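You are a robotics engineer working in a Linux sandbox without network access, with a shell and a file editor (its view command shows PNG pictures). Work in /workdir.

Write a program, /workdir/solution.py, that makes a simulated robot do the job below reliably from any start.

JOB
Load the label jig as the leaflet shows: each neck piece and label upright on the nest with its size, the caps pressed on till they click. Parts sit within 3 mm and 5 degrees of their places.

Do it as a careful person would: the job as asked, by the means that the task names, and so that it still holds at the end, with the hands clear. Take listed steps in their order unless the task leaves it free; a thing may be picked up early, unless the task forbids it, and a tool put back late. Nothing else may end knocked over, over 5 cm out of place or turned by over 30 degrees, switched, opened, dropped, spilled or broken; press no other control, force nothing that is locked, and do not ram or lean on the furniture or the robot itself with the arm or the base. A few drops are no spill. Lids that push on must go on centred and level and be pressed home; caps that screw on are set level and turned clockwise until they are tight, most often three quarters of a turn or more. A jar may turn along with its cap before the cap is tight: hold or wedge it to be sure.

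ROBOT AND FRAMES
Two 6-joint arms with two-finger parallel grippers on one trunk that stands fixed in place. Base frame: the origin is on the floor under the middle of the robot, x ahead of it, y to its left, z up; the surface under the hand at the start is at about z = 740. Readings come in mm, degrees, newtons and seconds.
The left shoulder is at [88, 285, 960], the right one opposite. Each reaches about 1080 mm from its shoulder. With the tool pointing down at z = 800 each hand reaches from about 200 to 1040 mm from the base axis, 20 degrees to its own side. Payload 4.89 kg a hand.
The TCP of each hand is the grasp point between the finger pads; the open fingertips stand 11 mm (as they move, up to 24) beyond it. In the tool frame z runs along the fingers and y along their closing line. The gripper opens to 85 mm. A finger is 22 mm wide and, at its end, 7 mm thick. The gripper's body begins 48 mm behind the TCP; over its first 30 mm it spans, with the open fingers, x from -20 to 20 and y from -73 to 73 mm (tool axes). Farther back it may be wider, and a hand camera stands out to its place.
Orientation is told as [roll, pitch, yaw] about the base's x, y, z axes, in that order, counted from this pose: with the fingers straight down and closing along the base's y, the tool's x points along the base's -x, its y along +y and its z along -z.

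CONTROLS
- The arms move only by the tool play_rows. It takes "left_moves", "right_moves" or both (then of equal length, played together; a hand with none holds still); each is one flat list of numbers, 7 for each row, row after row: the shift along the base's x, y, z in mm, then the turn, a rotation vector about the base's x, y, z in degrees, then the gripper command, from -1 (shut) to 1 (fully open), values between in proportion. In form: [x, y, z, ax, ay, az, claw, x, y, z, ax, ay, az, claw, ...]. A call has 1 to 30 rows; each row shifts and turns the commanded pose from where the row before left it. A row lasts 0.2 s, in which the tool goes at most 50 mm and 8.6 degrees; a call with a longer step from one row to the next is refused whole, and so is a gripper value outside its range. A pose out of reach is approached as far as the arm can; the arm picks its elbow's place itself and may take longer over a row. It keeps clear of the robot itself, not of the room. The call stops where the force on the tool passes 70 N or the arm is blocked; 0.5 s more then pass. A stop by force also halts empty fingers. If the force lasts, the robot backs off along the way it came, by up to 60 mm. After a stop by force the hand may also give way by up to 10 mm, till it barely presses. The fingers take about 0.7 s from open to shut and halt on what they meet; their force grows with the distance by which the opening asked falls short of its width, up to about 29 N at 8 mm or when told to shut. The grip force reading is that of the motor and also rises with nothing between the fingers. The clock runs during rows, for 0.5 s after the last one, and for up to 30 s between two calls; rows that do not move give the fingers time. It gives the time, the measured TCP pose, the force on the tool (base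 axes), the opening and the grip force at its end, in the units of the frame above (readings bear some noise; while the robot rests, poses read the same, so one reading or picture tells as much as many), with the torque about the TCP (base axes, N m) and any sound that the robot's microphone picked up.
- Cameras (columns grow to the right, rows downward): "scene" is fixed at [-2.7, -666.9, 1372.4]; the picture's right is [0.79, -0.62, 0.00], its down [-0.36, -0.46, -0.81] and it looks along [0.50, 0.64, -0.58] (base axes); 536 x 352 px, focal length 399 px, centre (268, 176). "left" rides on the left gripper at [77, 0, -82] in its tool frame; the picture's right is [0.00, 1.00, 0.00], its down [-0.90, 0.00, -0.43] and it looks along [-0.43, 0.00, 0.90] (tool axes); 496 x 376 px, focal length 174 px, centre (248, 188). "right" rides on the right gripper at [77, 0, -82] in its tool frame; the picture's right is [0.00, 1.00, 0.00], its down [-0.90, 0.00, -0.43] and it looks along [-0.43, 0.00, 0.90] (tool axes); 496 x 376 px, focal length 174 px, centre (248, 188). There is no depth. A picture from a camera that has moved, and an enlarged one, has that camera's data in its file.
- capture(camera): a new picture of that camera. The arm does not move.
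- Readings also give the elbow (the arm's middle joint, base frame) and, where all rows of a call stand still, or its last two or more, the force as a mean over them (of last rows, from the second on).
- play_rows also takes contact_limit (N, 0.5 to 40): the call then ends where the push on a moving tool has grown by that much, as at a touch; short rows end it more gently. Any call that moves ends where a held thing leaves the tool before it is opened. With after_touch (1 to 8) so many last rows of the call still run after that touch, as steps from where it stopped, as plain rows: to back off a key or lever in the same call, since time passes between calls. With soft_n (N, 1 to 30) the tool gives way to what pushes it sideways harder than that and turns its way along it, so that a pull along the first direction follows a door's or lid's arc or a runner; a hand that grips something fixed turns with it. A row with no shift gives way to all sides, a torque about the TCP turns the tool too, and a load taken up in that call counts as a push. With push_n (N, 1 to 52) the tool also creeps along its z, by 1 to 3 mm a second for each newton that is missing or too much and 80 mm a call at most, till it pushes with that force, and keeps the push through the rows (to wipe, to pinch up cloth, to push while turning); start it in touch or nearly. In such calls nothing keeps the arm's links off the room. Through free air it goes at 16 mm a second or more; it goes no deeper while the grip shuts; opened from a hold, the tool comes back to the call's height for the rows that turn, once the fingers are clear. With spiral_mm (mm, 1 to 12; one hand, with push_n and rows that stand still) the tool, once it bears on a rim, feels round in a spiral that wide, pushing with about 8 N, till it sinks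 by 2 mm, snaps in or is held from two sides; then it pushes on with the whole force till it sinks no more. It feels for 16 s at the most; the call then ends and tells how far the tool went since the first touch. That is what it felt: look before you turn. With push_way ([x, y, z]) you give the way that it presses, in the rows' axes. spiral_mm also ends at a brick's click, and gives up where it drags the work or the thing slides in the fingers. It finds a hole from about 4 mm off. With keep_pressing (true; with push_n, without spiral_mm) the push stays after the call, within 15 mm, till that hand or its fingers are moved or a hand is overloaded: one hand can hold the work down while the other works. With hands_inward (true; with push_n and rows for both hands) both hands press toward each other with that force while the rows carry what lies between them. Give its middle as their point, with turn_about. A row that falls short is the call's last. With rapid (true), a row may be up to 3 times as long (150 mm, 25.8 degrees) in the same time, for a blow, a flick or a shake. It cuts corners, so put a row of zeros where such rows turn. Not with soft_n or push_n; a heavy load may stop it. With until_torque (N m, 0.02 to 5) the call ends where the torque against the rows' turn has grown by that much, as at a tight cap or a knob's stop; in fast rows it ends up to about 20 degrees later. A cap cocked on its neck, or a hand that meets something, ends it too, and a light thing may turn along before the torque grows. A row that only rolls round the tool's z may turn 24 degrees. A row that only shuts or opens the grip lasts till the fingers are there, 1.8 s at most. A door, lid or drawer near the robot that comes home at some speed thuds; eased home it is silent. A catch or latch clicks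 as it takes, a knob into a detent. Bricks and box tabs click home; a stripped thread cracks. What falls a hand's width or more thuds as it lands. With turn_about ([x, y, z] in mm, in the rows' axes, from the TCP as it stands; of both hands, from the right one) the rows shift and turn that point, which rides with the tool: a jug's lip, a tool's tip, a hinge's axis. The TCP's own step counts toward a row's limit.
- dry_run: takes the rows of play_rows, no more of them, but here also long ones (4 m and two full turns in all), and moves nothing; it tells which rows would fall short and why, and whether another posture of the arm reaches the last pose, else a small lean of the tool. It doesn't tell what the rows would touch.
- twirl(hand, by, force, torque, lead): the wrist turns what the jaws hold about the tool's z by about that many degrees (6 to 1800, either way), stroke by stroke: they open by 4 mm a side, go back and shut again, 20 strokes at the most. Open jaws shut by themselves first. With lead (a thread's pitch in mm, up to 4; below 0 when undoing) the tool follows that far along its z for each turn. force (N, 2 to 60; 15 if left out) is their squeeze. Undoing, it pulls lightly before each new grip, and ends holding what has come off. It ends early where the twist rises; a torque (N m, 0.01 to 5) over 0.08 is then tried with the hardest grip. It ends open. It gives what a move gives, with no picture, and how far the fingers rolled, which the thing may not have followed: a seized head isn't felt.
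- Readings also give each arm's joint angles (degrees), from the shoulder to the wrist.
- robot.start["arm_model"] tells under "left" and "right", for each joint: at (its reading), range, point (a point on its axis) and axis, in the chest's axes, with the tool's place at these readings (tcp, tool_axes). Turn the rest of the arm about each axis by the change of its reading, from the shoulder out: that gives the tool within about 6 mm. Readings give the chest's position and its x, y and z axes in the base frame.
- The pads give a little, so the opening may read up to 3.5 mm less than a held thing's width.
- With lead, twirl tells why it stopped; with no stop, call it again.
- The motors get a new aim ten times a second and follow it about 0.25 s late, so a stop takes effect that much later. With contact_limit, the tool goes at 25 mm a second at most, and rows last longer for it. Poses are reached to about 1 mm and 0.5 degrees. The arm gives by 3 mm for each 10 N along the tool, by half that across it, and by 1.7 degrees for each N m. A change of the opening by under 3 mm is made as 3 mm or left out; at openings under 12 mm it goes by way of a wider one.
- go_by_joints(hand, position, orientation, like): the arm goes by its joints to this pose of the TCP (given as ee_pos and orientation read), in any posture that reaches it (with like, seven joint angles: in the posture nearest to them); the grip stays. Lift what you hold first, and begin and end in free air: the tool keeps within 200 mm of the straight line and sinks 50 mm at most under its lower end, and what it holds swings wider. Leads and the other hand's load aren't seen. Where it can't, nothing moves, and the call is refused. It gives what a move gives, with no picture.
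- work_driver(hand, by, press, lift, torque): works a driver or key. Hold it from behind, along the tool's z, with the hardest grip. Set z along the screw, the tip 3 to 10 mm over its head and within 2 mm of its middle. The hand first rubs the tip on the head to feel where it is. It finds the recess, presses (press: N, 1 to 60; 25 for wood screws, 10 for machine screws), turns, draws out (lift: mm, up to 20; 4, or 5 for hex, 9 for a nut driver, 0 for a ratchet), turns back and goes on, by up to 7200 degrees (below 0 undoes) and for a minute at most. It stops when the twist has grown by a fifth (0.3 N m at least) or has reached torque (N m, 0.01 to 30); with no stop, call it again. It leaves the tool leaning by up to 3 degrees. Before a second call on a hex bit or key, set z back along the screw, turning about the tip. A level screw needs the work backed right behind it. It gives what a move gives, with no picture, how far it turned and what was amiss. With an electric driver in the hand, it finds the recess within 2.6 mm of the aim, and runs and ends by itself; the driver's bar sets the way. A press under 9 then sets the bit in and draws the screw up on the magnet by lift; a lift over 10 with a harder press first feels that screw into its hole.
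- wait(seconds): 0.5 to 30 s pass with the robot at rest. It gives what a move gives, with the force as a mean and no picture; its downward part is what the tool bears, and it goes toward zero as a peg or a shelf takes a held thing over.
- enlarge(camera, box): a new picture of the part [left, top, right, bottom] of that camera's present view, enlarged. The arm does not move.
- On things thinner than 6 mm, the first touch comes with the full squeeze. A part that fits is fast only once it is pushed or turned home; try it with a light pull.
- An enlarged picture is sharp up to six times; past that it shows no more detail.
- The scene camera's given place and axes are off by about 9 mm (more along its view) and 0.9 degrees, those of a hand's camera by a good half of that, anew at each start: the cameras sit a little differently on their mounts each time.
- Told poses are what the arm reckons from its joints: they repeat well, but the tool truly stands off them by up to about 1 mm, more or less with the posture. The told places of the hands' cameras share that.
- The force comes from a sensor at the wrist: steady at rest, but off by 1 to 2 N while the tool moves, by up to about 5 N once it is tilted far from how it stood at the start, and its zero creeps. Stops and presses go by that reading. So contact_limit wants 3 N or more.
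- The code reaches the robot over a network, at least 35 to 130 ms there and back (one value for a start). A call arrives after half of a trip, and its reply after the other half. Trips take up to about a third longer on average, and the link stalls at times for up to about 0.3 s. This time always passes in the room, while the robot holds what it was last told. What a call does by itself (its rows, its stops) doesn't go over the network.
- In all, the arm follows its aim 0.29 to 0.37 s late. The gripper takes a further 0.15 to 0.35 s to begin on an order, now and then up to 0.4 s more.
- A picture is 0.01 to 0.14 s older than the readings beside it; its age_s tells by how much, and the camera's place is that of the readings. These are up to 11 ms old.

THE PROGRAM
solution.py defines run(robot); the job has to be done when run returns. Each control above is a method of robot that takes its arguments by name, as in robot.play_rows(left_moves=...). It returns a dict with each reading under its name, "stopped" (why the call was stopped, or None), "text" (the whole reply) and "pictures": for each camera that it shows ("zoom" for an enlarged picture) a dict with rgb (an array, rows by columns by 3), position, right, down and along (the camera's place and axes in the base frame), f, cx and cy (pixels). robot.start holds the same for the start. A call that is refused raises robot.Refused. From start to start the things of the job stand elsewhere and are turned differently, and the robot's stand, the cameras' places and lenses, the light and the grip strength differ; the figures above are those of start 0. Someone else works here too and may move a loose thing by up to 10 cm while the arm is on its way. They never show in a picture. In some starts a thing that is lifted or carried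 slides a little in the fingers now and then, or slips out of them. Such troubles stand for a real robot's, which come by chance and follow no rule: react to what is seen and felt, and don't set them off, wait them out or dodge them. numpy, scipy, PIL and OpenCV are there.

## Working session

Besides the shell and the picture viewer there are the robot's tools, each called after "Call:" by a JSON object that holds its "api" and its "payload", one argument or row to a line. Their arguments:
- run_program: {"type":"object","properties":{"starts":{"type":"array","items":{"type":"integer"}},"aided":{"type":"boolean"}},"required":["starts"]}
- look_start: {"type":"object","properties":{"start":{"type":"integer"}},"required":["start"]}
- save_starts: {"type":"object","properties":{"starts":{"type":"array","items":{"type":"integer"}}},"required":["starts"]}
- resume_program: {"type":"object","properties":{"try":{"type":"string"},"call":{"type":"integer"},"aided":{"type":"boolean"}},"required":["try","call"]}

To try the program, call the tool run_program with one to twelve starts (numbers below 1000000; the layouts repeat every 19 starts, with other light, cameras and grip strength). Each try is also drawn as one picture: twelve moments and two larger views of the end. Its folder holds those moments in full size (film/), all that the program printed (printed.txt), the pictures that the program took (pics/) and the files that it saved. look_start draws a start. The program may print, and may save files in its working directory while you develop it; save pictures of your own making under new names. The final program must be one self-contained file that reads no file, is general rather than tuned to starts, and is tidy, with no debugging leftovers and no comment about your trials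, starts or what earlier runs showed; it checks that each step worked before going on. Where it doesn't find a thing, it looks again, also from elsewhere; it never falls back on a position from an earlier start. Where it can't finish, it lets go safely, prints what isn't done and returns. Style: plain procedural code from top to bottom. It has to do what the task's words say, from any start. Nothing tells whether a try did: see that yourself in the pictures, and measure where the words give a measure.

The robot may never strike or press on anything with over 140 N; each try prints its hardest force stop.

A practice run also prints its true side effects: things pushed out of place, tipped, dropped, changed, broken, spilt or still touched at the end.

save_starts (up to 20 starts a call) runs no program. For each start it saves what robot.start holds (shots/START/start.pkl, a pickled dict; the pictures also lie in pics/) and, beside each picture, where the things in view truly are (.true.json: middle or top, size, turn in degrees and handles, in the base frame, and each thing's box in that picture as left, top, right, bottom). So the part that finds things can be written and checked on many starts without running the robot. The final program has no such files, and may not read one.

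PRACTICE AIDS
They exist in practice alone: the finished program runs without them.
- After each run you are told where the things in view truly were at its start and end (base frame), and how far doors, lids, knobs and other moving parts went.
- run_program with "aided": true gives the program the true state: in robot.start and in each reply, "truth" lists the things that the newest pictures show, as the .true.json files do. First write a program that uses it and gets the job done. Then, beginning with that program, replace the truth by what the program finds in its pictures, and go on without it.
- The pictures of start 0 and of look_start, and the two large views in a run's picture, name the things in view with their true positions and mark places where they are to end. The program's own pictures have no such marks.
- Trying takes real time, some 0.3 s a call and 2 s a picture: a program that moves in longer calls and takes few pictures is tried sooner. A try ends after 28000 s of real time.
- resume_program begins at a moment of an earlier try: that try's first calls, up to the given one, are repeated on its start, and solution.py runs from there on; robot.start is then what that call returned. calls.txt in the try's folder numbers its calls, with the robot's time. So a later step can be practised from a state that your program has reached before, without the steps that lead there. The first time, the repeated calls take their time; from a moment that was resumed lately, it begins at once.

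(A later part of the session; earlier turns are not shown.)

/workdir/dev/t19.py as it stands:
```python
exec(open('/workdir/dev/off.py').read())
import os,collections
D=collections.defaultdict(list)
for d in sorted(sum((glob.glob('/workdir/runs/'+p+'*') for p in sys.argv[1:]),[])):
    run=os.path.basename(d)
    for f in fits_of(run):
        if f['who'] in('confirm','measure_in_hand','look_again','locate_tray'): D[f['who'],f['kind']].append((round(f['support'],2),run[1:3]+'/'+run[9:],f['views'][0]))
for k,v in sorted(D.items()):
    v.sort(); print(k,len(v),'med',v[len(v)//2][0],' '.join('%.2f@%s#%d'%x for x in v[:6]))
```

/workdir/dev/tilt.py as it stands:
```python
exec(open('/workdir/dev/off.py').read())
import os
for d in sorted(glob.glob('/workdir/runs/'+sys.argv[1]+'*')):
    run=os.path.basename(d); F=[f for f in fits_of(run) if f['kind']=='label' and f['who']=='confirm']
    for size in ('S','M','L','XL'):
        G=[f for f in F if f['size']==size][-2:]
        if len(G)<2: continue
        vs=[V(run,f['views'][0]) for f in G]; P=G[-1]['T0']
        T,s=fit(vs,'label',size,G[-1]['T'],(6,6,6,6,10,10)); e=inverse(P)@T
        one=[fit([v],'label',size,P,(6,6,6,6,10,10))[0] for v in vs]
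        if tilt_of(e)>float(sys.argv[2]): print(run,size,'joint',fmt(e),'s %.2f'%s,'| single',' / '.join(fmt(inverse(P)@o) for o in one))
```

Call:
{"api": "run_program", "payload": {
  "starts": [93,94,95,96,97,98,99,100,101,102,103,104]
}}

```text
start 93: the program ran to its end; ended at 717 s after 647 calls; force stops 0; side effects: none; picture: runs/057_start93/film.png
truly, at the start (base frame, mm): label jig plate middle [495.0, -50.0, 757.0], turned -90.0 degrees; silicone pad middle [418.0, 314.0, 752.0], turned -90.0 degrees; small neck piece middle [585.0, 177.0, 756.0], turned -90.0 degrees; small neck label middle [435.0, -247.0, 755.0], turned -90.0 degrees; silicone pad middle [418.0, 176.0, 752.0], turned -90.0 degrees; medium neck piece middle [502.0, 177.0, 756.0], turned -90.0 degrees; medium neck label middle [575.0, -247.0, 755.0], turned -90.0 degrees; silicone pad middle [313.0, 298.0, 752.0], turned -54.0 degrees; large neck piece middle [585.0, 313.0, 756.0], turned -90.0 degrees; large neck label middle [365.0, -247.0, 755.0], turned -90.0 degrees; silicone pad middle [314.0, 159.0, 752.0], turned -78.0 degrees; extra large neck piece middle [502.0, 313.0, 756.0], turned -90.0 degrees; extra large neck label middle [505.0, -247.0, 755.0], turned -90.0 degrees; window guide middle [460.0, -375.0, 765.0], turned 0.0 degrees; window guide middle [460.0, -450.0, 765.0], turned 0.0 degrees; clamp cap middle [595.0, -308.0, 756.0], turned -139.0 degrees
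truly, at the end (base frame, mm): label jig plate middle [495.0, -50.0, 757.0], turned -90.0 degrees; silicone pad middle [547.0, 11.0, 756.0], turned -90.0 degrees; small neck piece middle [548.0, 10.0, 761.0], turned -90.0 degrees; small neck label middle [546.0, 10.0, 762.0], turned -89.0 degrees; silicone pad middle [547.0, -110.0, 756.0], turned -90.0 degrees; medium neck piece middle [546.0, -110.0, 761.0], turned -90.0 degrees; medium neck label middle [547.0, -110.0, 762.0], turned -90.0 degrees; silicone pad middle [457.0, 10.0, 756.0], turned -90.0 degrees; large neck piece middle [457.0, 10.0, 761.0], turned -90.0 degrees; large neck label middle [456.0, 10.0, 762.0], turned -90.0 degrees; silicone pad middle [457.0, -110.0, 756.0], turned -90.0 degrees; extra large neck piece middle [457.0, -110.0, 761.0], turned -90.0 degrees; extra large neck label middle [455.0, -111.0, 762.0], turned -90.0 degrees; window guide middle [546.0, -50.0, 772.0], turned -90.0 degrees; window guide middle [456.0, -50.0, 772.0], turned -90.0 degrees; clamp cap middle [456.0, 74.0, 773.0], turned -139.0 degrees
The jig is loaded.

start 94: the program ran to its end; ended at 565 s after 547 calls; force stops 0; side effects: none; picture: runs/057_start94/film.png
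truly, at the start (base frame, mm): label jig plate middle [445.0, -50.0, 757.0], turned -90.0 degrees; silicone pad middle [368.0, 314.0, 752.0], turned -90.0 degrees; small neck piece middle [535.0, 177.0, 756.0], turned -90.0 degrees; small neck label middle [385.0, -247.0, 755.0], turned -90.0 degrees; silicone pad middle [368.0, 176.0, 752.0], turned -90.0 degrees; medium neck piece middle [452.0, 177.0, 756.0], turned -90.0 degrees; medium neck label middle [525.0, -247.0, 755.0], turned -90.0 degrees; silicone pad middle [263.0, 273.0, 752.0], turned 19.0 degrees; large neck piece middle [535.0, 313.0, 756.0], turned -90.0 degrees; large neck label middle [315.0, -247.0, 755.0], turned -90.0 degrees; silicone pad middle [277.0, 158.0, 752.0], turned -87.0 degrees; extra large neck piece middle [452.0, 313.0, 756.0], turned -90.0 degrees; extra large neck label middle [455.0, -247.0, 755.0], turned -90.0 degrees; window guide middle [410.0, -375.0, 765.0], turned 0.0 degrees; window guide middle [410.0, -450.0, 765.0], turned 0.0 degrees; clamp cap middle [573.0, -340.0, 756.0], turned -64.0 degrees
truly, at the end (base frame, mm): label jig plate middle [445.0, -50.0, 757.0], turned -90.0 degrees; silicone pad middle [407.0, 10.0, 756.0], turned -90.0 degrees; small neck piece middle [496.0, 10.0, 761.0], turned -90.0 degrees; small neck label middle [496.0, 10.0, 762.0], turned -90.0 degrees; silicone pad middle [497.0, -109.0, 756.0], turned -90.0 degrees; medium neck piece middle [498.0, -110.0, 761.0], turned -90.0 degrees; medium neck label middle [495.0, -110.0, 762.0], turned -90.0 degrees; silicone pad middle [497.0, 10.0, 756.0], turned 90.0 degrees; large neck piece middle [407.0, 11.0, 761.0], turned -90.0 degrees; large neck label middle [406.0, 10.0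, 762.0], turned -90.0 degrees; silicone pad middle [407.0, -110.0, 756.0], turned -90.0 degrees; extra large neck piece middle [407.0, -110.0, 761.0], turned -90.0 degrees; extra large neck label middle [406.0, -110.0, 762.0], turned -90.0 degrees; window guide middle [496.0, -49.0, 772.0], turned 90.0 degrees; window guide middle [407.0, -50.0, 772.0], turned -90.0 degrees; clamp cap middle [406.0, -174.0, 773.0], turned -64.0 degrees
The jig is loaded.

start 95: the program ran to its end; ended at 706 s after 864 calls; force stops 0; side effects: none; picture: runs/057_start95/film.png
truly, at the start (base frame, mm): label jig plate middle [445.0, 50.0, 757.0], turned -90.0 degrees; silicone pad middle [368.0, 414.0, 752.0], turned -90.0 degrees; small neck piece middle [535.0, 277.0, 756.0], turned -90.0 degrees; small neck label middle [385.0, -147.0, 755.0], turned -90.0 degrees; silicone pad middle [368.0, 276.0, 752.0], turned -90.0 degrees; medium neck piece middle [452.0, 277.0, 756.0], turned -90.0 degrees; medium neck label middle [525.0, -147.0, 755.0], turned -90.0 degrees; silicone pad middle [282.0, 414.0, 752.0], turned -90.0 degrees; large neck piece middle [535.0, 413.0, 756.0], turned -90.0 degrees; large neck label middle [315.0, -147.0, 755.0], turned -90.0 degrees; silicone pad middle [259.0, 276.0, 752.0], turned 116.0 degrees; extra large neck piece middle [452.0, 413.0, 756.0], turned -90.0 degrees; extra large neck label middle [455.0, -147.0, 755.0], turned -90.0 degrees; window guide middle [407.0, -289.0, 765.0], turned -178.0 degrees; window guide middle [410.0, -350.0, 765.0], turned 0.0 degrees; clamp cap middle [593.0, -169.0, 749.0], turned 46.0 degrees
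truly, at the end (base frame, mm): label jig plate middle [445.0, 50.0, 757.0], turned -90.0 degrees; silicone pad middle [497.0, 110.0, 756.0], turned -90.0 degrees; small neck piece middle [497.0, 110.0, 761.0], turned -90.0 degrees; small neck label middle [496.0, 110.0, 762.0], turned -90.0 degrees; silicone pad middle [497.0, -10.0, 756.0], turned -90.0 degrees; medium neck piece middle [498.0, -10.0, 761.0], turned -90.0 degrees; medium neck label middle [495.0, -10.0, 762.0], turned -90.0 degrees; silicone pad middle [407.0, 110.0, 756.0], turned -90.0 degrees; large neck piece middle [407.0, 110.0, 761.0], turned -90.0 degrees; large neck label middle [405.0, 109.0, 762.0], turned -90.0 degrees; silicone pad middle [407.0, -10.0, 756.0], turned 90.0 degrees; extra large neck piece middle [408.0, -11.0, 761.0], turned -90.0 degrees; extra large neck label middle [405.0, -10.0, 762.0], turned -91.0 degrees; window guide middle [496.0, 51.0, 772.0], turned -90.0 degrees; window guide middle [406.0, 51.0, 772.0], turned -90.0 degrees; clamp cap middle [496.0, 174.0, 773.0], turned -135.0 degrees
Trying again: the neck piece does not sit true.
Trying again: the neck piece does not sit true.
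Trying again: the fingers met something beside the cap.
Trying again: the fingers met something beside the cap.
Trying again: the fingers met something beside the cap.
The jig is loaded.

start 96: the program ran to its end; ended at 555 s after 529 calls; force stops 0; side effects: none; picture: runs/057_start96/film.png
truly, at the start (base frame, mm): label jig plate middle [545.0, -150.0, 757.0], turned -90.0 degrees; silicone pad middle [468.0, 214.0, 752.0], turned -90.0 degrees; small neck piece middle [635.0, 77.0, 756.0], turned -90.0 degrees; small neck label middle [485.0, -347.0, 755.0], turned -90.0 degrees; silicone pad middle [468.0, 76.0, 752.0], turned -90.0 degrees; medium neck piece middle [552.0, 77.0, 756.0], turned -90.0 degrees; medium neck label middle [625.0, -347.0, 755.0], turned -90.0 degrees; silicone pad middle [361.0, 249.0, 752.0], turned -87.0 degrees; large neck piece middle [635.0, 213.0, 756.0], turned -90.0 degrees; large neck label middle [415.0, -347.0, 755.0], turned -90.0 degrees; silicone pad middle [380.0, 27.0, 752.0], turned 114.0 degrees; extra large neck piece middle [552.0, 213.0, 756.0], turned -90.0 degrees; extra large neck label middle [555.0, -347.0, 755.0], turned -90.0 degrees; window guide middle [502.0, -464.0, 765.0], turned 177.0 degrees; window guide middle [510.0, -550.0, 765.0], turned 0.0 degrees; clamp cap middle [607.0, -411.0, 756.0], turned -18.0 degrees
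truly, at the end (base frame, mm): label jig plate middle [545.0, -150.0, 757.0], turned -90.0 degrees; silicone pad middle [597.0, -90.0, 756.0], turned -90.0 degrees; small neck piece middle [597.0, -91.0, 761.0], turned -90.0 degrees; small neck label middle [595.0, -90.0, 762.0], turned -90.0 degrees; silicone pad middle [597.0, -211.0, 756.0], turned -90.0 degrees; medium neck piece middle [596.0, -211.0, 761.0], turned -90.0 degrees; medium neck label middle [595.0, -211.0, 762.0], turned -90.0 degrees; silicone pad middle [507.0, -90.0, 756.0], turned -90.0 degrees; large neck piece middle [506.0, -90.0, 761.0], turned -90.0 degrees; large neck label middle [506.0, -90.0, 762.0], turned -91.0 degrees; silicone pad middle [507.0, -210.0, 756.0], turned 90.0 degrees; extra large neck piece middle [507.0, -211.0, 761.0], turned -90.0 degrees; extra large neck label middle [505.0, -211.0, 762.0], turned -90.0 degrees; window guide middle [596.0, -149.0, 772.0], turned 90.0 degrees; window guide middle [506.0, -151.0, 772.0], turned -90.0 degrees; clamp cap middle [506.0, -26.0, 773.0], turned -18.0 degrees
The jig is loaded.

start 97: the program ran to its end; ended at 529 s after 565 calls; force stops 0; side effects: none; picture: runs/057_start97/film.png
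truly, at the start (base frame, mm): label jig plate middle [445.0, -150.0, 757.0], turned -90.0 degrees; silicone pad middle [368.0, 214.0, 752.0], turned -90.0 degrees; small neck piece middle [535.0, 77.0, 756.0], turned -90.0 degrees; small neck label middle [385.0, -347.0, 755.0], turned -90.0 degrees; silicone pad middle [368.0, 76.0, 752.0], turned -90.0 degrees; medium neck piece middle [452.0, 77.0, 756.0], turned -90.0 degrees; medium neck label middle [525.0, -347.0, 755.0], turned -90.0 degrees; large neck piece middle [535.0, 213.0, 756.0], turned -90.0 degrees; large neck label middle [315.0, -347.0, 755.0], turned -90.0 degrees; silicone pad middle [282.0, 76.0, 752.0], turned -90.0 degrees; extra large neck piece middle [452.0, 213.0, 756.0], turned -90.0 degrees; extra large neck label middle [455.0, -347.0, 755.0], turned -90.0 degrees; window guide middle [410.0, -475.0, 765.0], turned 0.0 degrees; window guide middle [410.0, -550.0, 765.0], turned 0.0 degrees; clamp cap middle [570.0, -372.0, 756.0], turned 49.0 degrees; clamp cap middle [418.0, -398.0, 756.0], turned -81.0 degrees
truly, at the end (base frame, mm): label jig plate middle [445.0, -150.0, 757.0], turned -90.0 degrees; silicone pad middle [497.0, -89.0, 756.0], turned -90.0 degrees; small neck piece middle [496.0, -90.0, 761.0], turned -90.0 degrees; small neck label middle [496.0, -90.0, 762.0], turned -89.0 degrees; silicone pad middle [498.0, -210.0, 756.0], turned -90.0 degrees; medium neck piece middle [497.0, -210.0, 761.0], turned -89.0 degrees; medium neck label middle [496.0, -210.0, 762.0], turned -90.0 degrees; silicone pad middle [407.0, -89.0, 756.0], turned -90.0 degrees; large neck piece middle [406.0, -91.0, 761.0], turned -90.0 degrees; large neck label middle [406.0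, -90.0, 762.0], turned -90.0 degrees; silicone pad middle [407.0, -210.0, 756.0], turned -90.0 degrees; extra large neck piece middle [407.0, -210.0, 761.0], turned -89.0 degrees; extra large neck label middle [406.0, -211.0, 762.0], turned -90.0 degrees; window guide middle [496.0, -150.0, 772.0], turned 90.0 degrees; window guide middle [406.0, -150.0, 772.0], turned -90.0 degrees; clamp cap middle [406.0, -26.0, 773.0], turned 49.0 degrees
The jig is loaded.

start 98: the program ran to its end; ended at 535 s after 546 calls; force stops 0; side effects: none; picture: runs/057_start98/film.png
truly, at the start (base frame, mm): label jig plate middle [445.0, 0.0, 757.0], turned -90.0 degrees; silicone pad middle [368.0, 364.0, 752.0], turned -90.0 degrees; small neck piece middle [535.0, 227.0, 756.0], turned -90.0 degrees; small neck label middle [373.0, -194.0, 755.0], turned -90.0 degrees; silicone pad middle [368.0, 226.0, 752.0], turned -90.0 degrees; medium neck piece middle [452.0, 227.0, 756.0], turned -90.0 degrees; medium neck label middle [513.0, -193.0, 755.0], turned -90.0 degrees; silicone pad middle [265.0, 428.0, 752.0], turned -85.0 degrees; large neck piece middle [535.0, 363.0, 756.0], turned -90.0 degrees; large neck label middle [303.0, -194.0, 755.0], turned -90.0 degrees; silicone pad middle [282.0, 226.0, 752.0], turned -90.0 degrees; extra large neck piece middle [452.0, 363.0, 756.0], turned -90.0 degrees; extra large neck label middle [443.0, -193.0, 755.0], turned -90.0 degrees; window guide middle [398.0, -322.0, 765.0], turned 0.0 degrees; window guide middle [399.0, -397.0, 765.0], turned 0.0 degrees; clamp cap middle [544.0, -259.0, 756.0], turned -166.0 degrees
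truly, at the end (base frame, mm): label jig plate middle [445.0, 0.0, 757.0], turned -90.0 degrees; silicone pad middle [497.0, 61.0, 756.0], turned -90.0 degrees; small neck piece middle [496.0, 61.0, 761.0], turned -89.0 degrees; small neck label middle [497.0, 61.0, 762.0], turned -90.0 degrees; silicone pad middle [497.0, -60.0, 756.0], turned -90.0 degrees; medium neck piece middle [497.0, -60.0, 761.0], turned -89.0 degrees; medium neck label middle [496.0, -60.0, 762.0], turned -89.0 degrees; silicone pad middle [407.0, 59.0, 756.0], turned -90.0 degrees; large neck piece middle [407.0, 60.0, 761.0], turned -89.0 degrees; large neck label middle [406.0, 61.0, 762.0], turned -90.0 degrees; silicone pad middle [407.0, -60.0, 756.0], turned -90.0 degrees; extra large neck piece middle [407.0, -60.0, 761.0], turned -90.0 degrees; extra large neck label middle [406.0, -60.0, 762.0], turned -90.0 degrees; window guide middle [496.0, 0.0, 772.0], turned -90.0 degrees; window guide middle [406.0, 1.0, 772.0], turned 90.0 degrees; clamp cap middle [406.0, -124.0, 773.0], turned -166.0 degrees
The jig is loaded.

start 99: the program ran to its end; ended at 537 s after 530 calls; force stops 0; side effects: none; picture: runs/057_start99/film.png
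truly, at the start (base frame, mm): label jig plate middle [495.0, -100.0, 757.0], turned -90.0 degrees; silicone pad middle [418.0, 264.0, 752.0], turned -90.0 degrees; small neck piece middle [585.0, 127.0, 756.0], turned -90.0 degrees; small neck label middle [435.0, -297.0, 755.0], turned -90.0 degrees; silicone pad middle [418.0, 126.0, 752.0], turned -90.0 degrees; medium neck piece middle [502.0, 127.0, 756.0], turned -90.0 degrees; medium neck label middle [575.0, -297.0, 755.0], turned -90.0 degrees; silicone pad middle [332.0, 264.0, 752.0], turned -90.0 degrees; large neck piece middle [585.0, 263.0, 756.0], turned -90.0 degrees; large neck label middle [365.0, -297.0, 755.0], turned -90.0 degrees; silicone pad middle [332.0, 126.0, 752.0], turned -90.0 degrees; extra large neck piece middle [502.0, 263.0, 756.0], turned -90.0 degrees; extra large neck label middle [505.0, -297.0, 755.0], turned -90.0 degrees; window guide middle [460.0, -425.0, 765.0], turned 0.0 degrees; window guide middle [460.0, -500.0, 765.0], turned 0.0 degrees; clamp cap middle [623.0, -343.0, 756.0], turned -10.0 degrees
truly, at the end (base frame, mm): label jig plate middle [495.0, -100.0, 757.0], turned -90.0 degrees; silicone pad middle [547.0, -39.0, 756.0], turned -90.0 degrees; small neck piece middle [548.0, -40.0, 761.0], turned -90.0 degrees; small neck label middle [547.0, -40.0, 762.0], turned -90.0 degrees; silicone pad middle [547.0, -159.0, 756.0], turned -90.0 degrees; medium neck piece middle [548.0, -160.0, 761.0], turned -90.0 degrees; medium neck label middle [546.0, -160.0, 762.0], turned -90.0 degrees; silicone pad middle [457.0, -39.0, 756.0], turned -90.0 degrees; large neck piece middle [456.0, -39.0, 761.0], turned -89.0 degrees; large neck label middle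 [456.0, -40.0, 762.0], turned -90.0 degrees; silicone pad middle [458.0, -159.0, 756.0], turned -90.0 degrees; extra large neck piece middle [456.0, -160.0, 761.0], turned -90.0 degrees; extra large neck label middle [456.0, -160.0, 762.0], turned -90.0 degrees; window guide middle [546.0, -100.0, 772.0], turned -90.0 degrees; window guide middle [456.0, -99.0, 772.0], turned 90.0 degrees; clamp cap middle [456.0, -224.0, 773.0], turned -10.0 degrees
The jig is loaded.

start 100: the program ran to its end; ended at 633 s after 613 calls; force stops 0; side effects: none; picture: runs/057_start100/film.png
truly, at the start (base frame, mm): label jig plate middle [495.0, -50.0, 757.0], turned -90.0 degrees; silicone pad middle [412.0, 313.0, 752.0], turned -89.0 degrees; small neck piece middle [582.0, 180.0, 756.0], turned -89.0 degrees; small neck label middle [435.0, -247.0, 755.0], turned -90.0 degrees; silicone pad middle [415.0, 175.0, 752.0], turned -89.0 degrees; medium neck piece middle [499.0, 178.0, 756.0], turned -89.0 degrees; medium neck label middle [575.0, -247.0, 755.0], turned -90.0 degrees; silicone pad middle [326.0, 312.0, 752.0], turned -89.0 degrees; large neck piece middle [579.0, 316.0, 756.0], turned -89.0 degrees; large neck label middle [365.0, -247.0, 755.0], turned -90.0 degrees; silicone pad middle [329.0, 174.0, 752.0], turned -89.0 degrees; extra large neck piece middle [496.0, 314.0, 756.0], turned -89.0 degrees; extra large neck label middle [505.0, -247.0, 755.0], turned -90.0 degrees; window guide middle [460.0, -375.0, 765.0], turned 0.0 degrees; window guide middle [460.0, -450.0, 765.0], turned 0.0 degrees; clamp cap middle [647.0, -332.0, 748.0], turned 40.0 degrees
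truly, at the end (base frame, mm): label jig plate middle [495.0, -50.0, 757.0], turned -90.0 degrees; silicone pad middle [547.0, 10.0, 756.0], turned -90.0 degrees; small neck piece middle [546.0, 10.0, 761.0], turned -90.0 degrees; small neck label middle [546.0, 11.0, 762.0], turned -90.0 degrees; silicone pad middle [547.0, -109.0, 756.0], turned -90.0 degrees; medium neck piece middle [547.0, -110.0, 761.0], turned -90.0 degrees; medium neck label middle [547.0, -109.0, 762.0], turned -90.0 degrees; silicone pad middle [457.0, 10.0, 756.0], turned -90.0 degrees; large neck piece middle [457.0, 10.0, 761.0], turned -90.0 degrees; large neck label middle [455.0, 11.0, 762.0], turned -90.0 degrees; silicone pad middle [457.0, -110.0, 756.0], turned -90.0 degrees; extra large neck piece middle [457.0, -110.0, 761.0], turned -90.0 degrees; extra large neck label middle [456.0, -109.0, 762.0], turned -90.0 degrees; window guide middle [546.0, -50.0, 772.0], turned -90.0 degrees; window guide middle [455.0, -50.0, 772.0], turned -90.0 degrees; clamp cap middle [456.0, -174.0, 773.0], turned 41.0 degrees
Trying again: a label is not in the fingers.
The jig is loaded.

start 101: the program ran to its end; ended at 585 s after 590 calls; force stops 0; side effects: none; picture: runs/057_start101/film.png
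truly, at the start (base frame, mm): label jig plate middle [495.0, 50.0, 757.0], turned -90.0 degrees; silicone pad middle [418.0, 414.0, 752.0], turned -90.0 degrees; small neck piece middle [585.0, 277.0, 756.0], turned -90.0 degrees; small neck label middle [435.0, -147.0, 755.0], turned -90.0 degrees; silicone pad middle [418.0, 276.0, 752.0], turned -90.0 degrees; medium neck piece middle [502.0, 277.0, 756.0], turned -90.0 degrees; medium neck label middle [575.0, -147.0, 755.0], turned -90.0 degrees; silicone pad middle [311.0, 473.0, 752.0], turned -65.0 degrees; large neck piece middle [585.0, 413.0, 756.0], turned -90.0 degrees; large neck label middle [365.0, -147.0, 755.0], turned -90.0 degrees; silicone pad middle [305.0, 312.0, 752.0], turned -169.0 degrees; extra large neck piece middle [502.0, 413.0, 756.0], turned -90.0 degrees; extra large neck label middle [505.0, -147.0, 755.0], turned -90.0 degrees; window guide middle [460.0, -275.0, 765.0], turned 0.0 degrees; window guide middle [460.0, -350.0, 765.0], turned 0.0 degrees; clamp cap middle [602.0, -223.0, 756.0], turned 106.0 degrees
truly, at the end (base frame, mm): label jig plate middle [495.0, 50.0, 757.0], turned -90.0 degrees; silicone pad middle [546.0, 111.0, 756.0], turned -90.0 degrees; small neck piece middle [547.0, 111.0, 761.0], turned -90.0 degrees; small neck label middle [547.0, 110.0, 762.0], turned -90.0 degrees; silicone pad middle [547.0, -10.0, 756.0], turned -90.0 degrees; medium neck piece middle [548.0, -9.0, 761.0], turned -90.0 degrees; medium neck label middle [546.0, -10.0, 762.0], turned -90.0 degrees; silicone pad middle [457.0, 109.0, 756.0], turned -90.0 degrees; large neck piece middle [456.0, 110.0, 761.0], turned -90.0 degrees; large neck label middle [456.0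, 110.0, 762.0], turned -90.0 degrees; silicone pad middle [457.0, -10.0, 756.0], turned -90.0 degrees; extra large neck piece middle [457.0, -9.0, 761.0], turned -90.0 degrees; extra large neck label middle [457.0, -11.0, 762.0], turned -90.0 degrees; window guide middle [546.0, 50.0, 772.0], turned 90.0 degrees; window guide middle [456.0, 51.0, 772.0], turned 90.0 degrees; clamp cap middle [456.0, -74.0, 773.0], turned 106.0 degrees
The jig is loaded.

start 102: the program ran to its end; ended at 697 s after 715 calls; force stops 0; side effects: none; picture: runs/057_start102/film.png
truly, at the start (base frame, mm): label jig plate middle [545.0, -100.0, 757.0], turned -90.0 degrees; silicone pad middle [468.0, 264.0, 752.0], turned -90.0 degrees; small neck piece middle [635.0, 127.0, 756.0], turned -90.0 degrees; small neck label middle [485.0, -297.0, 755.0], turned -90.0 degrees; silicone pad middle [468.0, 126.0, 752.0], turned -90.0 degrees; medium neck piece middle [552.0, 127.0, 756.0], turned -90.0 degrees; medium neck label middle [625.0, -297.0, 755.0], turned -90.0 degrees; silicone pad middle [358.0, 284.0, 752.0], turned 30.0 degrees; large neck piece middle [635.0, 263.0, 756.0], turned -90.0 degrees; large neck label middle [415.0, -297.0, 755.0], turned -90.0 degrees; silicone pad middle [382.0, 126.0, 752.0], turned -90.0 degrees; extra large neck piece middle [552.0, 263.0, 756.0], turned -90.0 degrees; extra large neck label middle [555.0, -297.0, 755.0], turned -90.0 degrees; window guide middle [510.0, -425.0, 765.0], turned 0.0 degrees; window guide middle [510.0, -500.0, 765.0], turned 0.0 degrees; clamp cap middle [685.0, -397.0, 748.0], turned -8.0 degrees
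truly, at the end (base frame, mm): label jig plate middle [545.0, -100.0, 757.0], turned -90.0 degrees; silicone pad middle [597.0, -40.0, 756.0], turned -90.0 degrees; small neck piece middle [597.0, -40.0, 761.0], turned -90.0 degrees; small neck label middle [596.0, -40.0, 762.0], turned -90.0 degrees; silicone pad middle [597.0, -160.0, 756.0], turned -90.0 degrees; medium neck piece middle [597.0, -160.0, 761.0], turned -90.0 degrees; medium neck label middle [596.0, -159.0, 762.0], turned -89.0 degrees; silicone pad middle [507.0, -40.0, 756.0], turned 90.0 degrees; large neck piece middle [507.0, -40.0, 761.0], turned -90.0 degrees; large neck label middle [506.0, -40.0, 762.0], turned -90.0 degrees; silicone pad middle [507.0, -160.0, 756.0], turned -90.0 degrees; extra large neck piece middle [506.0, -160.0, 761.0], turned -90.0 degrees; extra large neck label middle [506.0, -160.0, 762.0], turned -90.0 degrees; window guide middle [596.0, -99.0, 772.0], turned 90.0 degrees; window guide middle [506.0, -101.0, 772.0], turned -90.0 degrees; clamp cap middle [506.0, -224.0, 773.0], turned -8.0 degrees
Trying again: a pad is not where it was.
The jig is loaded.

start 103: the program ran to its end; ended at 803 s after 866 calls; force stops 0; side effects: none; picture: runs/057_start103/film.png
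truly, at the start (base frame, mm): label jig plate middle [445.0, -50.0, 757.0], turned -90.0 degrees; silicone pad middle [368.0, 314.0, 752.0], turned -90.0 degrees; small neck piece middle [535.0, 177.0, 756.0], turned -90.0 degrees; small neck label middle [385.0, -247.0, 755.0], turned -90.0 degrees; silicone pad middle [368.0, 176.0, 752.0], turned -90.0 degrees; medium neck piece middle [452.0, 177.0, 756.0], turned -90.0 degrees; medium neck label middle [525.0, -247.0, 755.0], turned -90.0 degrees; silicone pad middle [264.0, 353.0, 752.0], turned 12.0 degrees; large neck piece middle [535.0, 313.0, 756.0], turned -90.0 degrees; large neck label middle [315.0, -247.0, 755.0], turned -90.0 degrees; silicone pad middle [267.0, 122.0, 752.0], turned 177.0 degrees; extra large neck piece middle [452.0, 313.0, 756.0], turned -90.0 degrees; extra large neck label middle [455.0, -247.0, 755.0], turned -90.0 degrees; window guide middle [410.0, -375.0, 765.0], turned 0.0 degrees; window guide middle [410.0, -450.0, 765.0], turned 0.0 degrees; clamp cap middle [574.0, -238.0, 756.0], turned -100.0 degrees
truly, at the end (base frame, mm): label jig plate middle [445.0, -50.0, 757.0], turned -90.0 degrees; silicone pad middle [497.0, 10.0, 756.0], turned -90.0 degrees; small neck piece middle [498.0, 10.0, 761.0], turned -90.0 degrees; small neck label middle [497.0, 10.0, 762.0], turned -90.0 degrees; silicone pad middle [498.0, -110.0, 756.0], turned -90.0 degrees; medium neck piece middle [498.0, -110.0, 761.0], turned -91.0 degrees; medium neck label middle [496.0, -110.0, 762.0], turned -90.0 degrees; silicone pad middle [408.0, 9.0, 756.0], turned 90.0 degrees; large neck piece middle [408.0, 10.0, 761.0], turned -90.0 degrees; large neck label middle [406.0, 10.0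, 762.0], turned -90.0 degrees; silicone pad middle [407.0, -110.0, 756.0], turned 90.0 degrees; extra large neck piece middle [407.0, -110.0, 761.0], turned -90.0 degrees; extra large neck label middle [406.0, -110.0, 762.0], turned -90.0 degrees; window guide middle [496.0, -50.0, 772.0], turned -90.0 degrees; window guide middle [406.0, -49.0, 772.0], turned -90.0 degrees; clamp cap middle [406.0, 74.0, 773.0], turned -101.0 degrees
Trying again: the left hand stopped on its way (stopped in row 14 (left hand): the held thing left the tool; the commanded pose is now the measured one).
Trying again: a pad is not where it was.
The jig is loaded.

start 104: the program ran to its end; ended at 529 s after 541 calls; force stops 0; side effects: none; picture: runs/057_start104/film.png
truly, at the start (base frame, mm): label jig plate middle [495.0, 0.0, 757.0], turned -90.0 degrees; silicone pad middle [418.0, 364.0, 752.0], turned -90.0 degrees; small neck piece middle [585.0, 227.0, 756.0], turned -90.0 degrees; small neck label middle [435.0, -197.0, 755.0], turned -90.0 degrees; silicone pad middle [418.0, 226.0, 752.0], turned -90.0 degrees; medium neck piece middle [502.0, 227.0, 756.0], turned -90.0 degrees; medium neck label middle [575.0, -197.0, 755.0], turned -90.0 degrees; large neck piece middle [585.0, 363.0, 756.0], turned -90.0 degrees; large neck label middle [365.0, -197.0, 755.0], turned -90.0 degrees; silicone pad middle [332.0, 226.0, 752.0], turned -90.0 degrees; extra large neck piece middle [502.0, 363.0, 756.0], turned -90.0 degrees; extra large neck label middle [505.0, -197.0, 755.0], turned -90.0 degrees; window guide middle [460.0, -325.0, 765.0], turned 0.0 degrees; window guide middle [460.0, -400.0, 765.0], turned 0.0 degrees; clamp cap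 middle [575.0, -276.0, 756.0], turned 100.0 degrees; clamp cap middle [470.0, -264.0, 756.0], turned -90.0 degrees
truly, at the end (base frame, mm): label jig plate middle [495.0, 0.0, 757.0], turned -90.0 degrees; silicone pad middle [547.0, 60.0, 756.0], turned -90.0 degrees; small neck piece middle [546.0, 60.0, 761.0], turned -89.0 degrees; small neck label middle [546.0, 60.0, 762.0], turned -90.0 degrees; silicone pad middle [547.0, -60.0, 756.0], turned -90.0 degrees; medium neck piece middle [546.0, -59.0, 761.0], turned -90.0 degrees; medium neck label middle [546.0, -61.0, 762.0], turned -90.0 degrees; silicone pad middle [458.0, 60.0, 756.0], turned -90.0 degrees; large neck piece middle [457.0, 60.0, 761.0], turned -90.0 degrees; large neck label middle [456.0, 60.0, 762.0], turned -90.0 degrees; silicone pad middle [457.0, -59.0, 756.0], turned -90.0 degrees; extra large neck piece middle [457.0, -59.0, 761.0], turned -90.0 degrees; extra large neck label middle [455.0, -60.0, 762.0], turned -90.0 degrees; window guide middle [547.0, 0.0, 772.0], turned 90.0 degrees; window guide middle [456.0, 0.0, 772.0], turned -90.0 degrees; clamp cap middle [456.0, -124.0, 773.0], turned 100.0 degrees
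The jig is loaded.
```

```bash
cd /workdir; rm -rf src_057; cp -r src src_057; python3 dev/tilt.py 057 2.2; for d in runs/057*; do echo -n "$(grep -c 'snap' $d/log.txt) "; done; echo; python3 dev/t19.py 057 | cut -c1-70; awk '/load_one cap/{f=1} f' runs/057_start95/log.txt | grep -v "gap \|locate_tray" | cut -c1-170 | head -42
```

```text
057_start100 XL joint -1.0 -0.1 1.2 -0.5 1.2 2.1 s 1.00 | single -0.2 -0.1 -0.2 -0.4 0.2 0.4 / -0.8 -0.3 -0.3 -0.4 0.1 -0.0
4 4 4 4 4 4 4 4 4 4 4 4 
('confirm', 'cap') 96 med 1.0 0.89@57/102#174 0.90@57/103#185 0.92@57/
('confirm', 'guide') 48 med 0.96 0.56@57/93#80 0.63@57/93#87 0.74@57/1
('confirm', 'label') 96 med 1.0 0.99@57/100#152 1.00@57/100#136 1.00@5
('confirm', 'neck piece') 98 med 0.95 0.92@57/100#69 0.92@57/104#69 0.
('confirm', 'pad') 95 med 0.85 0.69@57/94#49 0.69@57/95#52 0.71@57/97#
('locate_tray', 'tray') 33 med 0.91 0.75@57/94#21 0.83@57/100#138 0.84
('look_again', 'cap') 67 med 0.9 0.64@57/103#155 0.67@57/102#144 0.80@
('look_again', 'guide') 24 med 0.95 0.78@57/96#81 0.79@57/93#81 0.85@5
('look_again', 'label') 49 med 1.0 0.99@57/100#163 1.00@57/100#133 1.0
('look_again', 'neck piece') 48 med 0.94 0.90@57/97#57 0.90@57/98#59 0
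('look_again', 'pad') 50 med 1.0 0.00@57/102#36 0.00@57/103#52 0.92@57
('measure_in_hand', 'cap') 48 med 1.0 0.76@57/97#125 0.90@57/94#118 0.
('measure_in_hand', 'guide') 24 med 1.0 1.00@57/100#80 1.00@57/100#84 
('measure_in_hand', 'label') 48 med 0.88 0.78@57/104#139 0.80@57/95#18
('measure_in_hand', 'neck piece') 48 med 0.98 0.78@57/101#67 0.83@57/9
('measure_in_hand', 'pad') 49 med 1.0 0.94@57/94#42 0.96@57/96#34 0.97
 354.7 == load_one cap call 384
 354.7 survey cap call 384
 357.5    cap [108] -199.3 -246.4 -8.2 -0.0 -0.5 -0.7 tilt 1 s 0.87 bore 0.20 -0.13
 357.5    cap [109] -125.3 -259.9 -8.4 -0.0 -0.6 1.8 tilt 2 s 0.88 bore 0.20 -0.11
 357.5    cap [110] -88.1 -257.5 -8.1 -0.0 0.4 0.0 tilt 0 s 0.80 bore 0.20 -0.08
 357.5    cap [111] -255.8 -236.7 -2.5 -120.0 85.0 1.8 tilt 95 s 0.43 bore 0.20 0.20
 357.5    cap [112] -56.5 -152.5 7.1 -30.0 89.9 0.0 tilt 90 s 0.22 bore 0.20 0.20
 357.5    best [113] label None | -129.7 -197.0 3.1 90.1 -0.7 0.1 | d 3.4 -0.2 0.2 0.2 -0.7 0.1 | s 1.00
 357.5    fit recognise [113] label L | -129.7 -196.9 2.6 -89.9 0.3 -0.3 | d -0.1 0.0 -0.5 -0.0 -0.4 -0.2 | s 1.00
 357.5    best [114] label None | -59.5 -196.7 2.3 89.8 1.4 -0.2 | d 3.8 -0.3 -0.6 -0.2 1.4 -0.2 | s 0.99
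 357.5    fit recognise [114] label S | -59.8 -197.1 3.4 -89.9 0.1 -0.4 | d 0.4 -0.3 1.2 0.4 1.6 -0.5 | s 0.99
 357.5    best [115] label None | 10.1 -197.0 3.7 90.5 -1.3 0.2 | d 3.5 -3.9 0.8 0.6 -1.3 0.2 | s 0.98
 357.5    fit recognise [115] label XL | 10.6 -196.6 2.3 -90.0 0.1 0.1 | d -0.4 0.6 -1.3 -0.5 -1.2 0.3 | s 0.99
 362.3    cap [117] 141.3 -215.9 -8.3 -30.0 -83.2 -2.5 tilt 96 s 0.76 bore 0.67 0.20
 362.3    best [118] label None | 80.4 -197.2 2.4 89.9 0.6 0.2 | d 4.3 -0.3 -0.5 -0.0 0.6 0.2 | s 0.99
 362.3    fit recognise [118] label M | 80.5 -197.1 1.9 -89.9 0.4 -0.3 | d -0.1 0.1 -0.4 0.2 1.0 -0.1 | s 0.98
 362.3 examine ('cap', None) call 402
 370.3    cap [119, 120, 121] 140.3 -217.2 -2.9 180.0 84.7 -0.9 tilt 95 s 0.84 bore 0.78 0.20
 370.3 take ('cap', None) call 438
 373.4    fit look_again [122] cap None | 140.6 -217.5 -3.6 178.2 83.6 -0.9 | d 0.7 -0.2 0.4 0.0 1.1 -0.0 | s 0.96
 376.1    lower 145.0 -218.3 15.9 -10.2 -0.0 0.0 -> 9.1 err -0.4 -0.1 9.1 -0.1 -0.1 0.0 [0.4, 0.6, -0.2] [-0.06, 0.04, 0.0] stopped in row 10 (right hand)
 376.1 TROUBLE take the fingers met something beside the cap
 376.1 let_go right call 443
 382.4 == load_one cap call 452
 382.4 examine ('cap', None) call 452
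 390.2    cap [125, 126, 127] 140.2 -217.4 -3.6 180.0 85.4 -0.8 tilt 95 s 0.81 bore 0.77 0.20
 390.2 take ('cap', None) call 488
 392.6    fit look_again [128] cap None | 140.9 -217.1 -3.7 177.3 83.9 -0.8 | d 0.7 0.4 0.7 -0.0 1.6 -0.5 | s 0.94
 395.4    lower 145.3 -217.9 15.9 -10.1 -0.0 0.0 -> 7.0 err -0.1 -0.4 7.0 -0.0 0.4 -0.1 [-0.2, 0.1, -0.2] [0.0, -0.04, 0.0] stopped in row 10 (right hand)
 395.4 TROUBLE take the fingers met something beside the cap
 395.4 let_go right call 493
 401.6 == load_one cap call 502
 401.6 examine ('cap', None) call 502
 409.4    cap [131, 132, 133] 140.4 -217.5 -3.4 180.0 84.5 -1.0 tilt 95 s 0.84 bore 0.74 0.20
 409.4 take ('cap', None) call 538
 412.5    fit look_again [134] cap None | 140.7 -217.3 -3.6 178.3 83.4 -0.9 | d 0.7 0.3 0.4 0.0 1.1 -0.0 | s 0.89
 414.7    lower 153.0 -219.4 15.9 -10.0 -0.0 0.0 -> 19.0 err -0.1 0.2 19.0 0.3 0.1 -0.1 [0.1, 0.0, -0.4] [0.02, 0.01, -0.04] stopped in row 8 (right hand):
 414.7 TROUBLE take the fingers met something beside the cap
 414.7 let_go right call 543
 420.9 == load_one cap call 552
 420.9 examine ('cap', None) call 552
 428.7    cap [137, 138, 139] 140.3 -217.2 -3.3 180.0 85.6 -0.8 tilt 94 s 0.84 bore 0.74 0.20
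```

```bash
cd /workdir && cat build.sh && ./build.sh && wc -l solution.py && awk 'length>120' solution.py | head; grep -n -i "log\b\|pickle\|open(\|debug\|truth\|save" solution.py | head -20; diff -r src src_057 && echo same
```

```text
#!/bin/bash
cd /workdir; cat src/*.py "$@" > solution.py; python3 -m py_compile solution.py
1781 solution.py
625:        return -np.log(rgb.max(-1) + 15)
same
```

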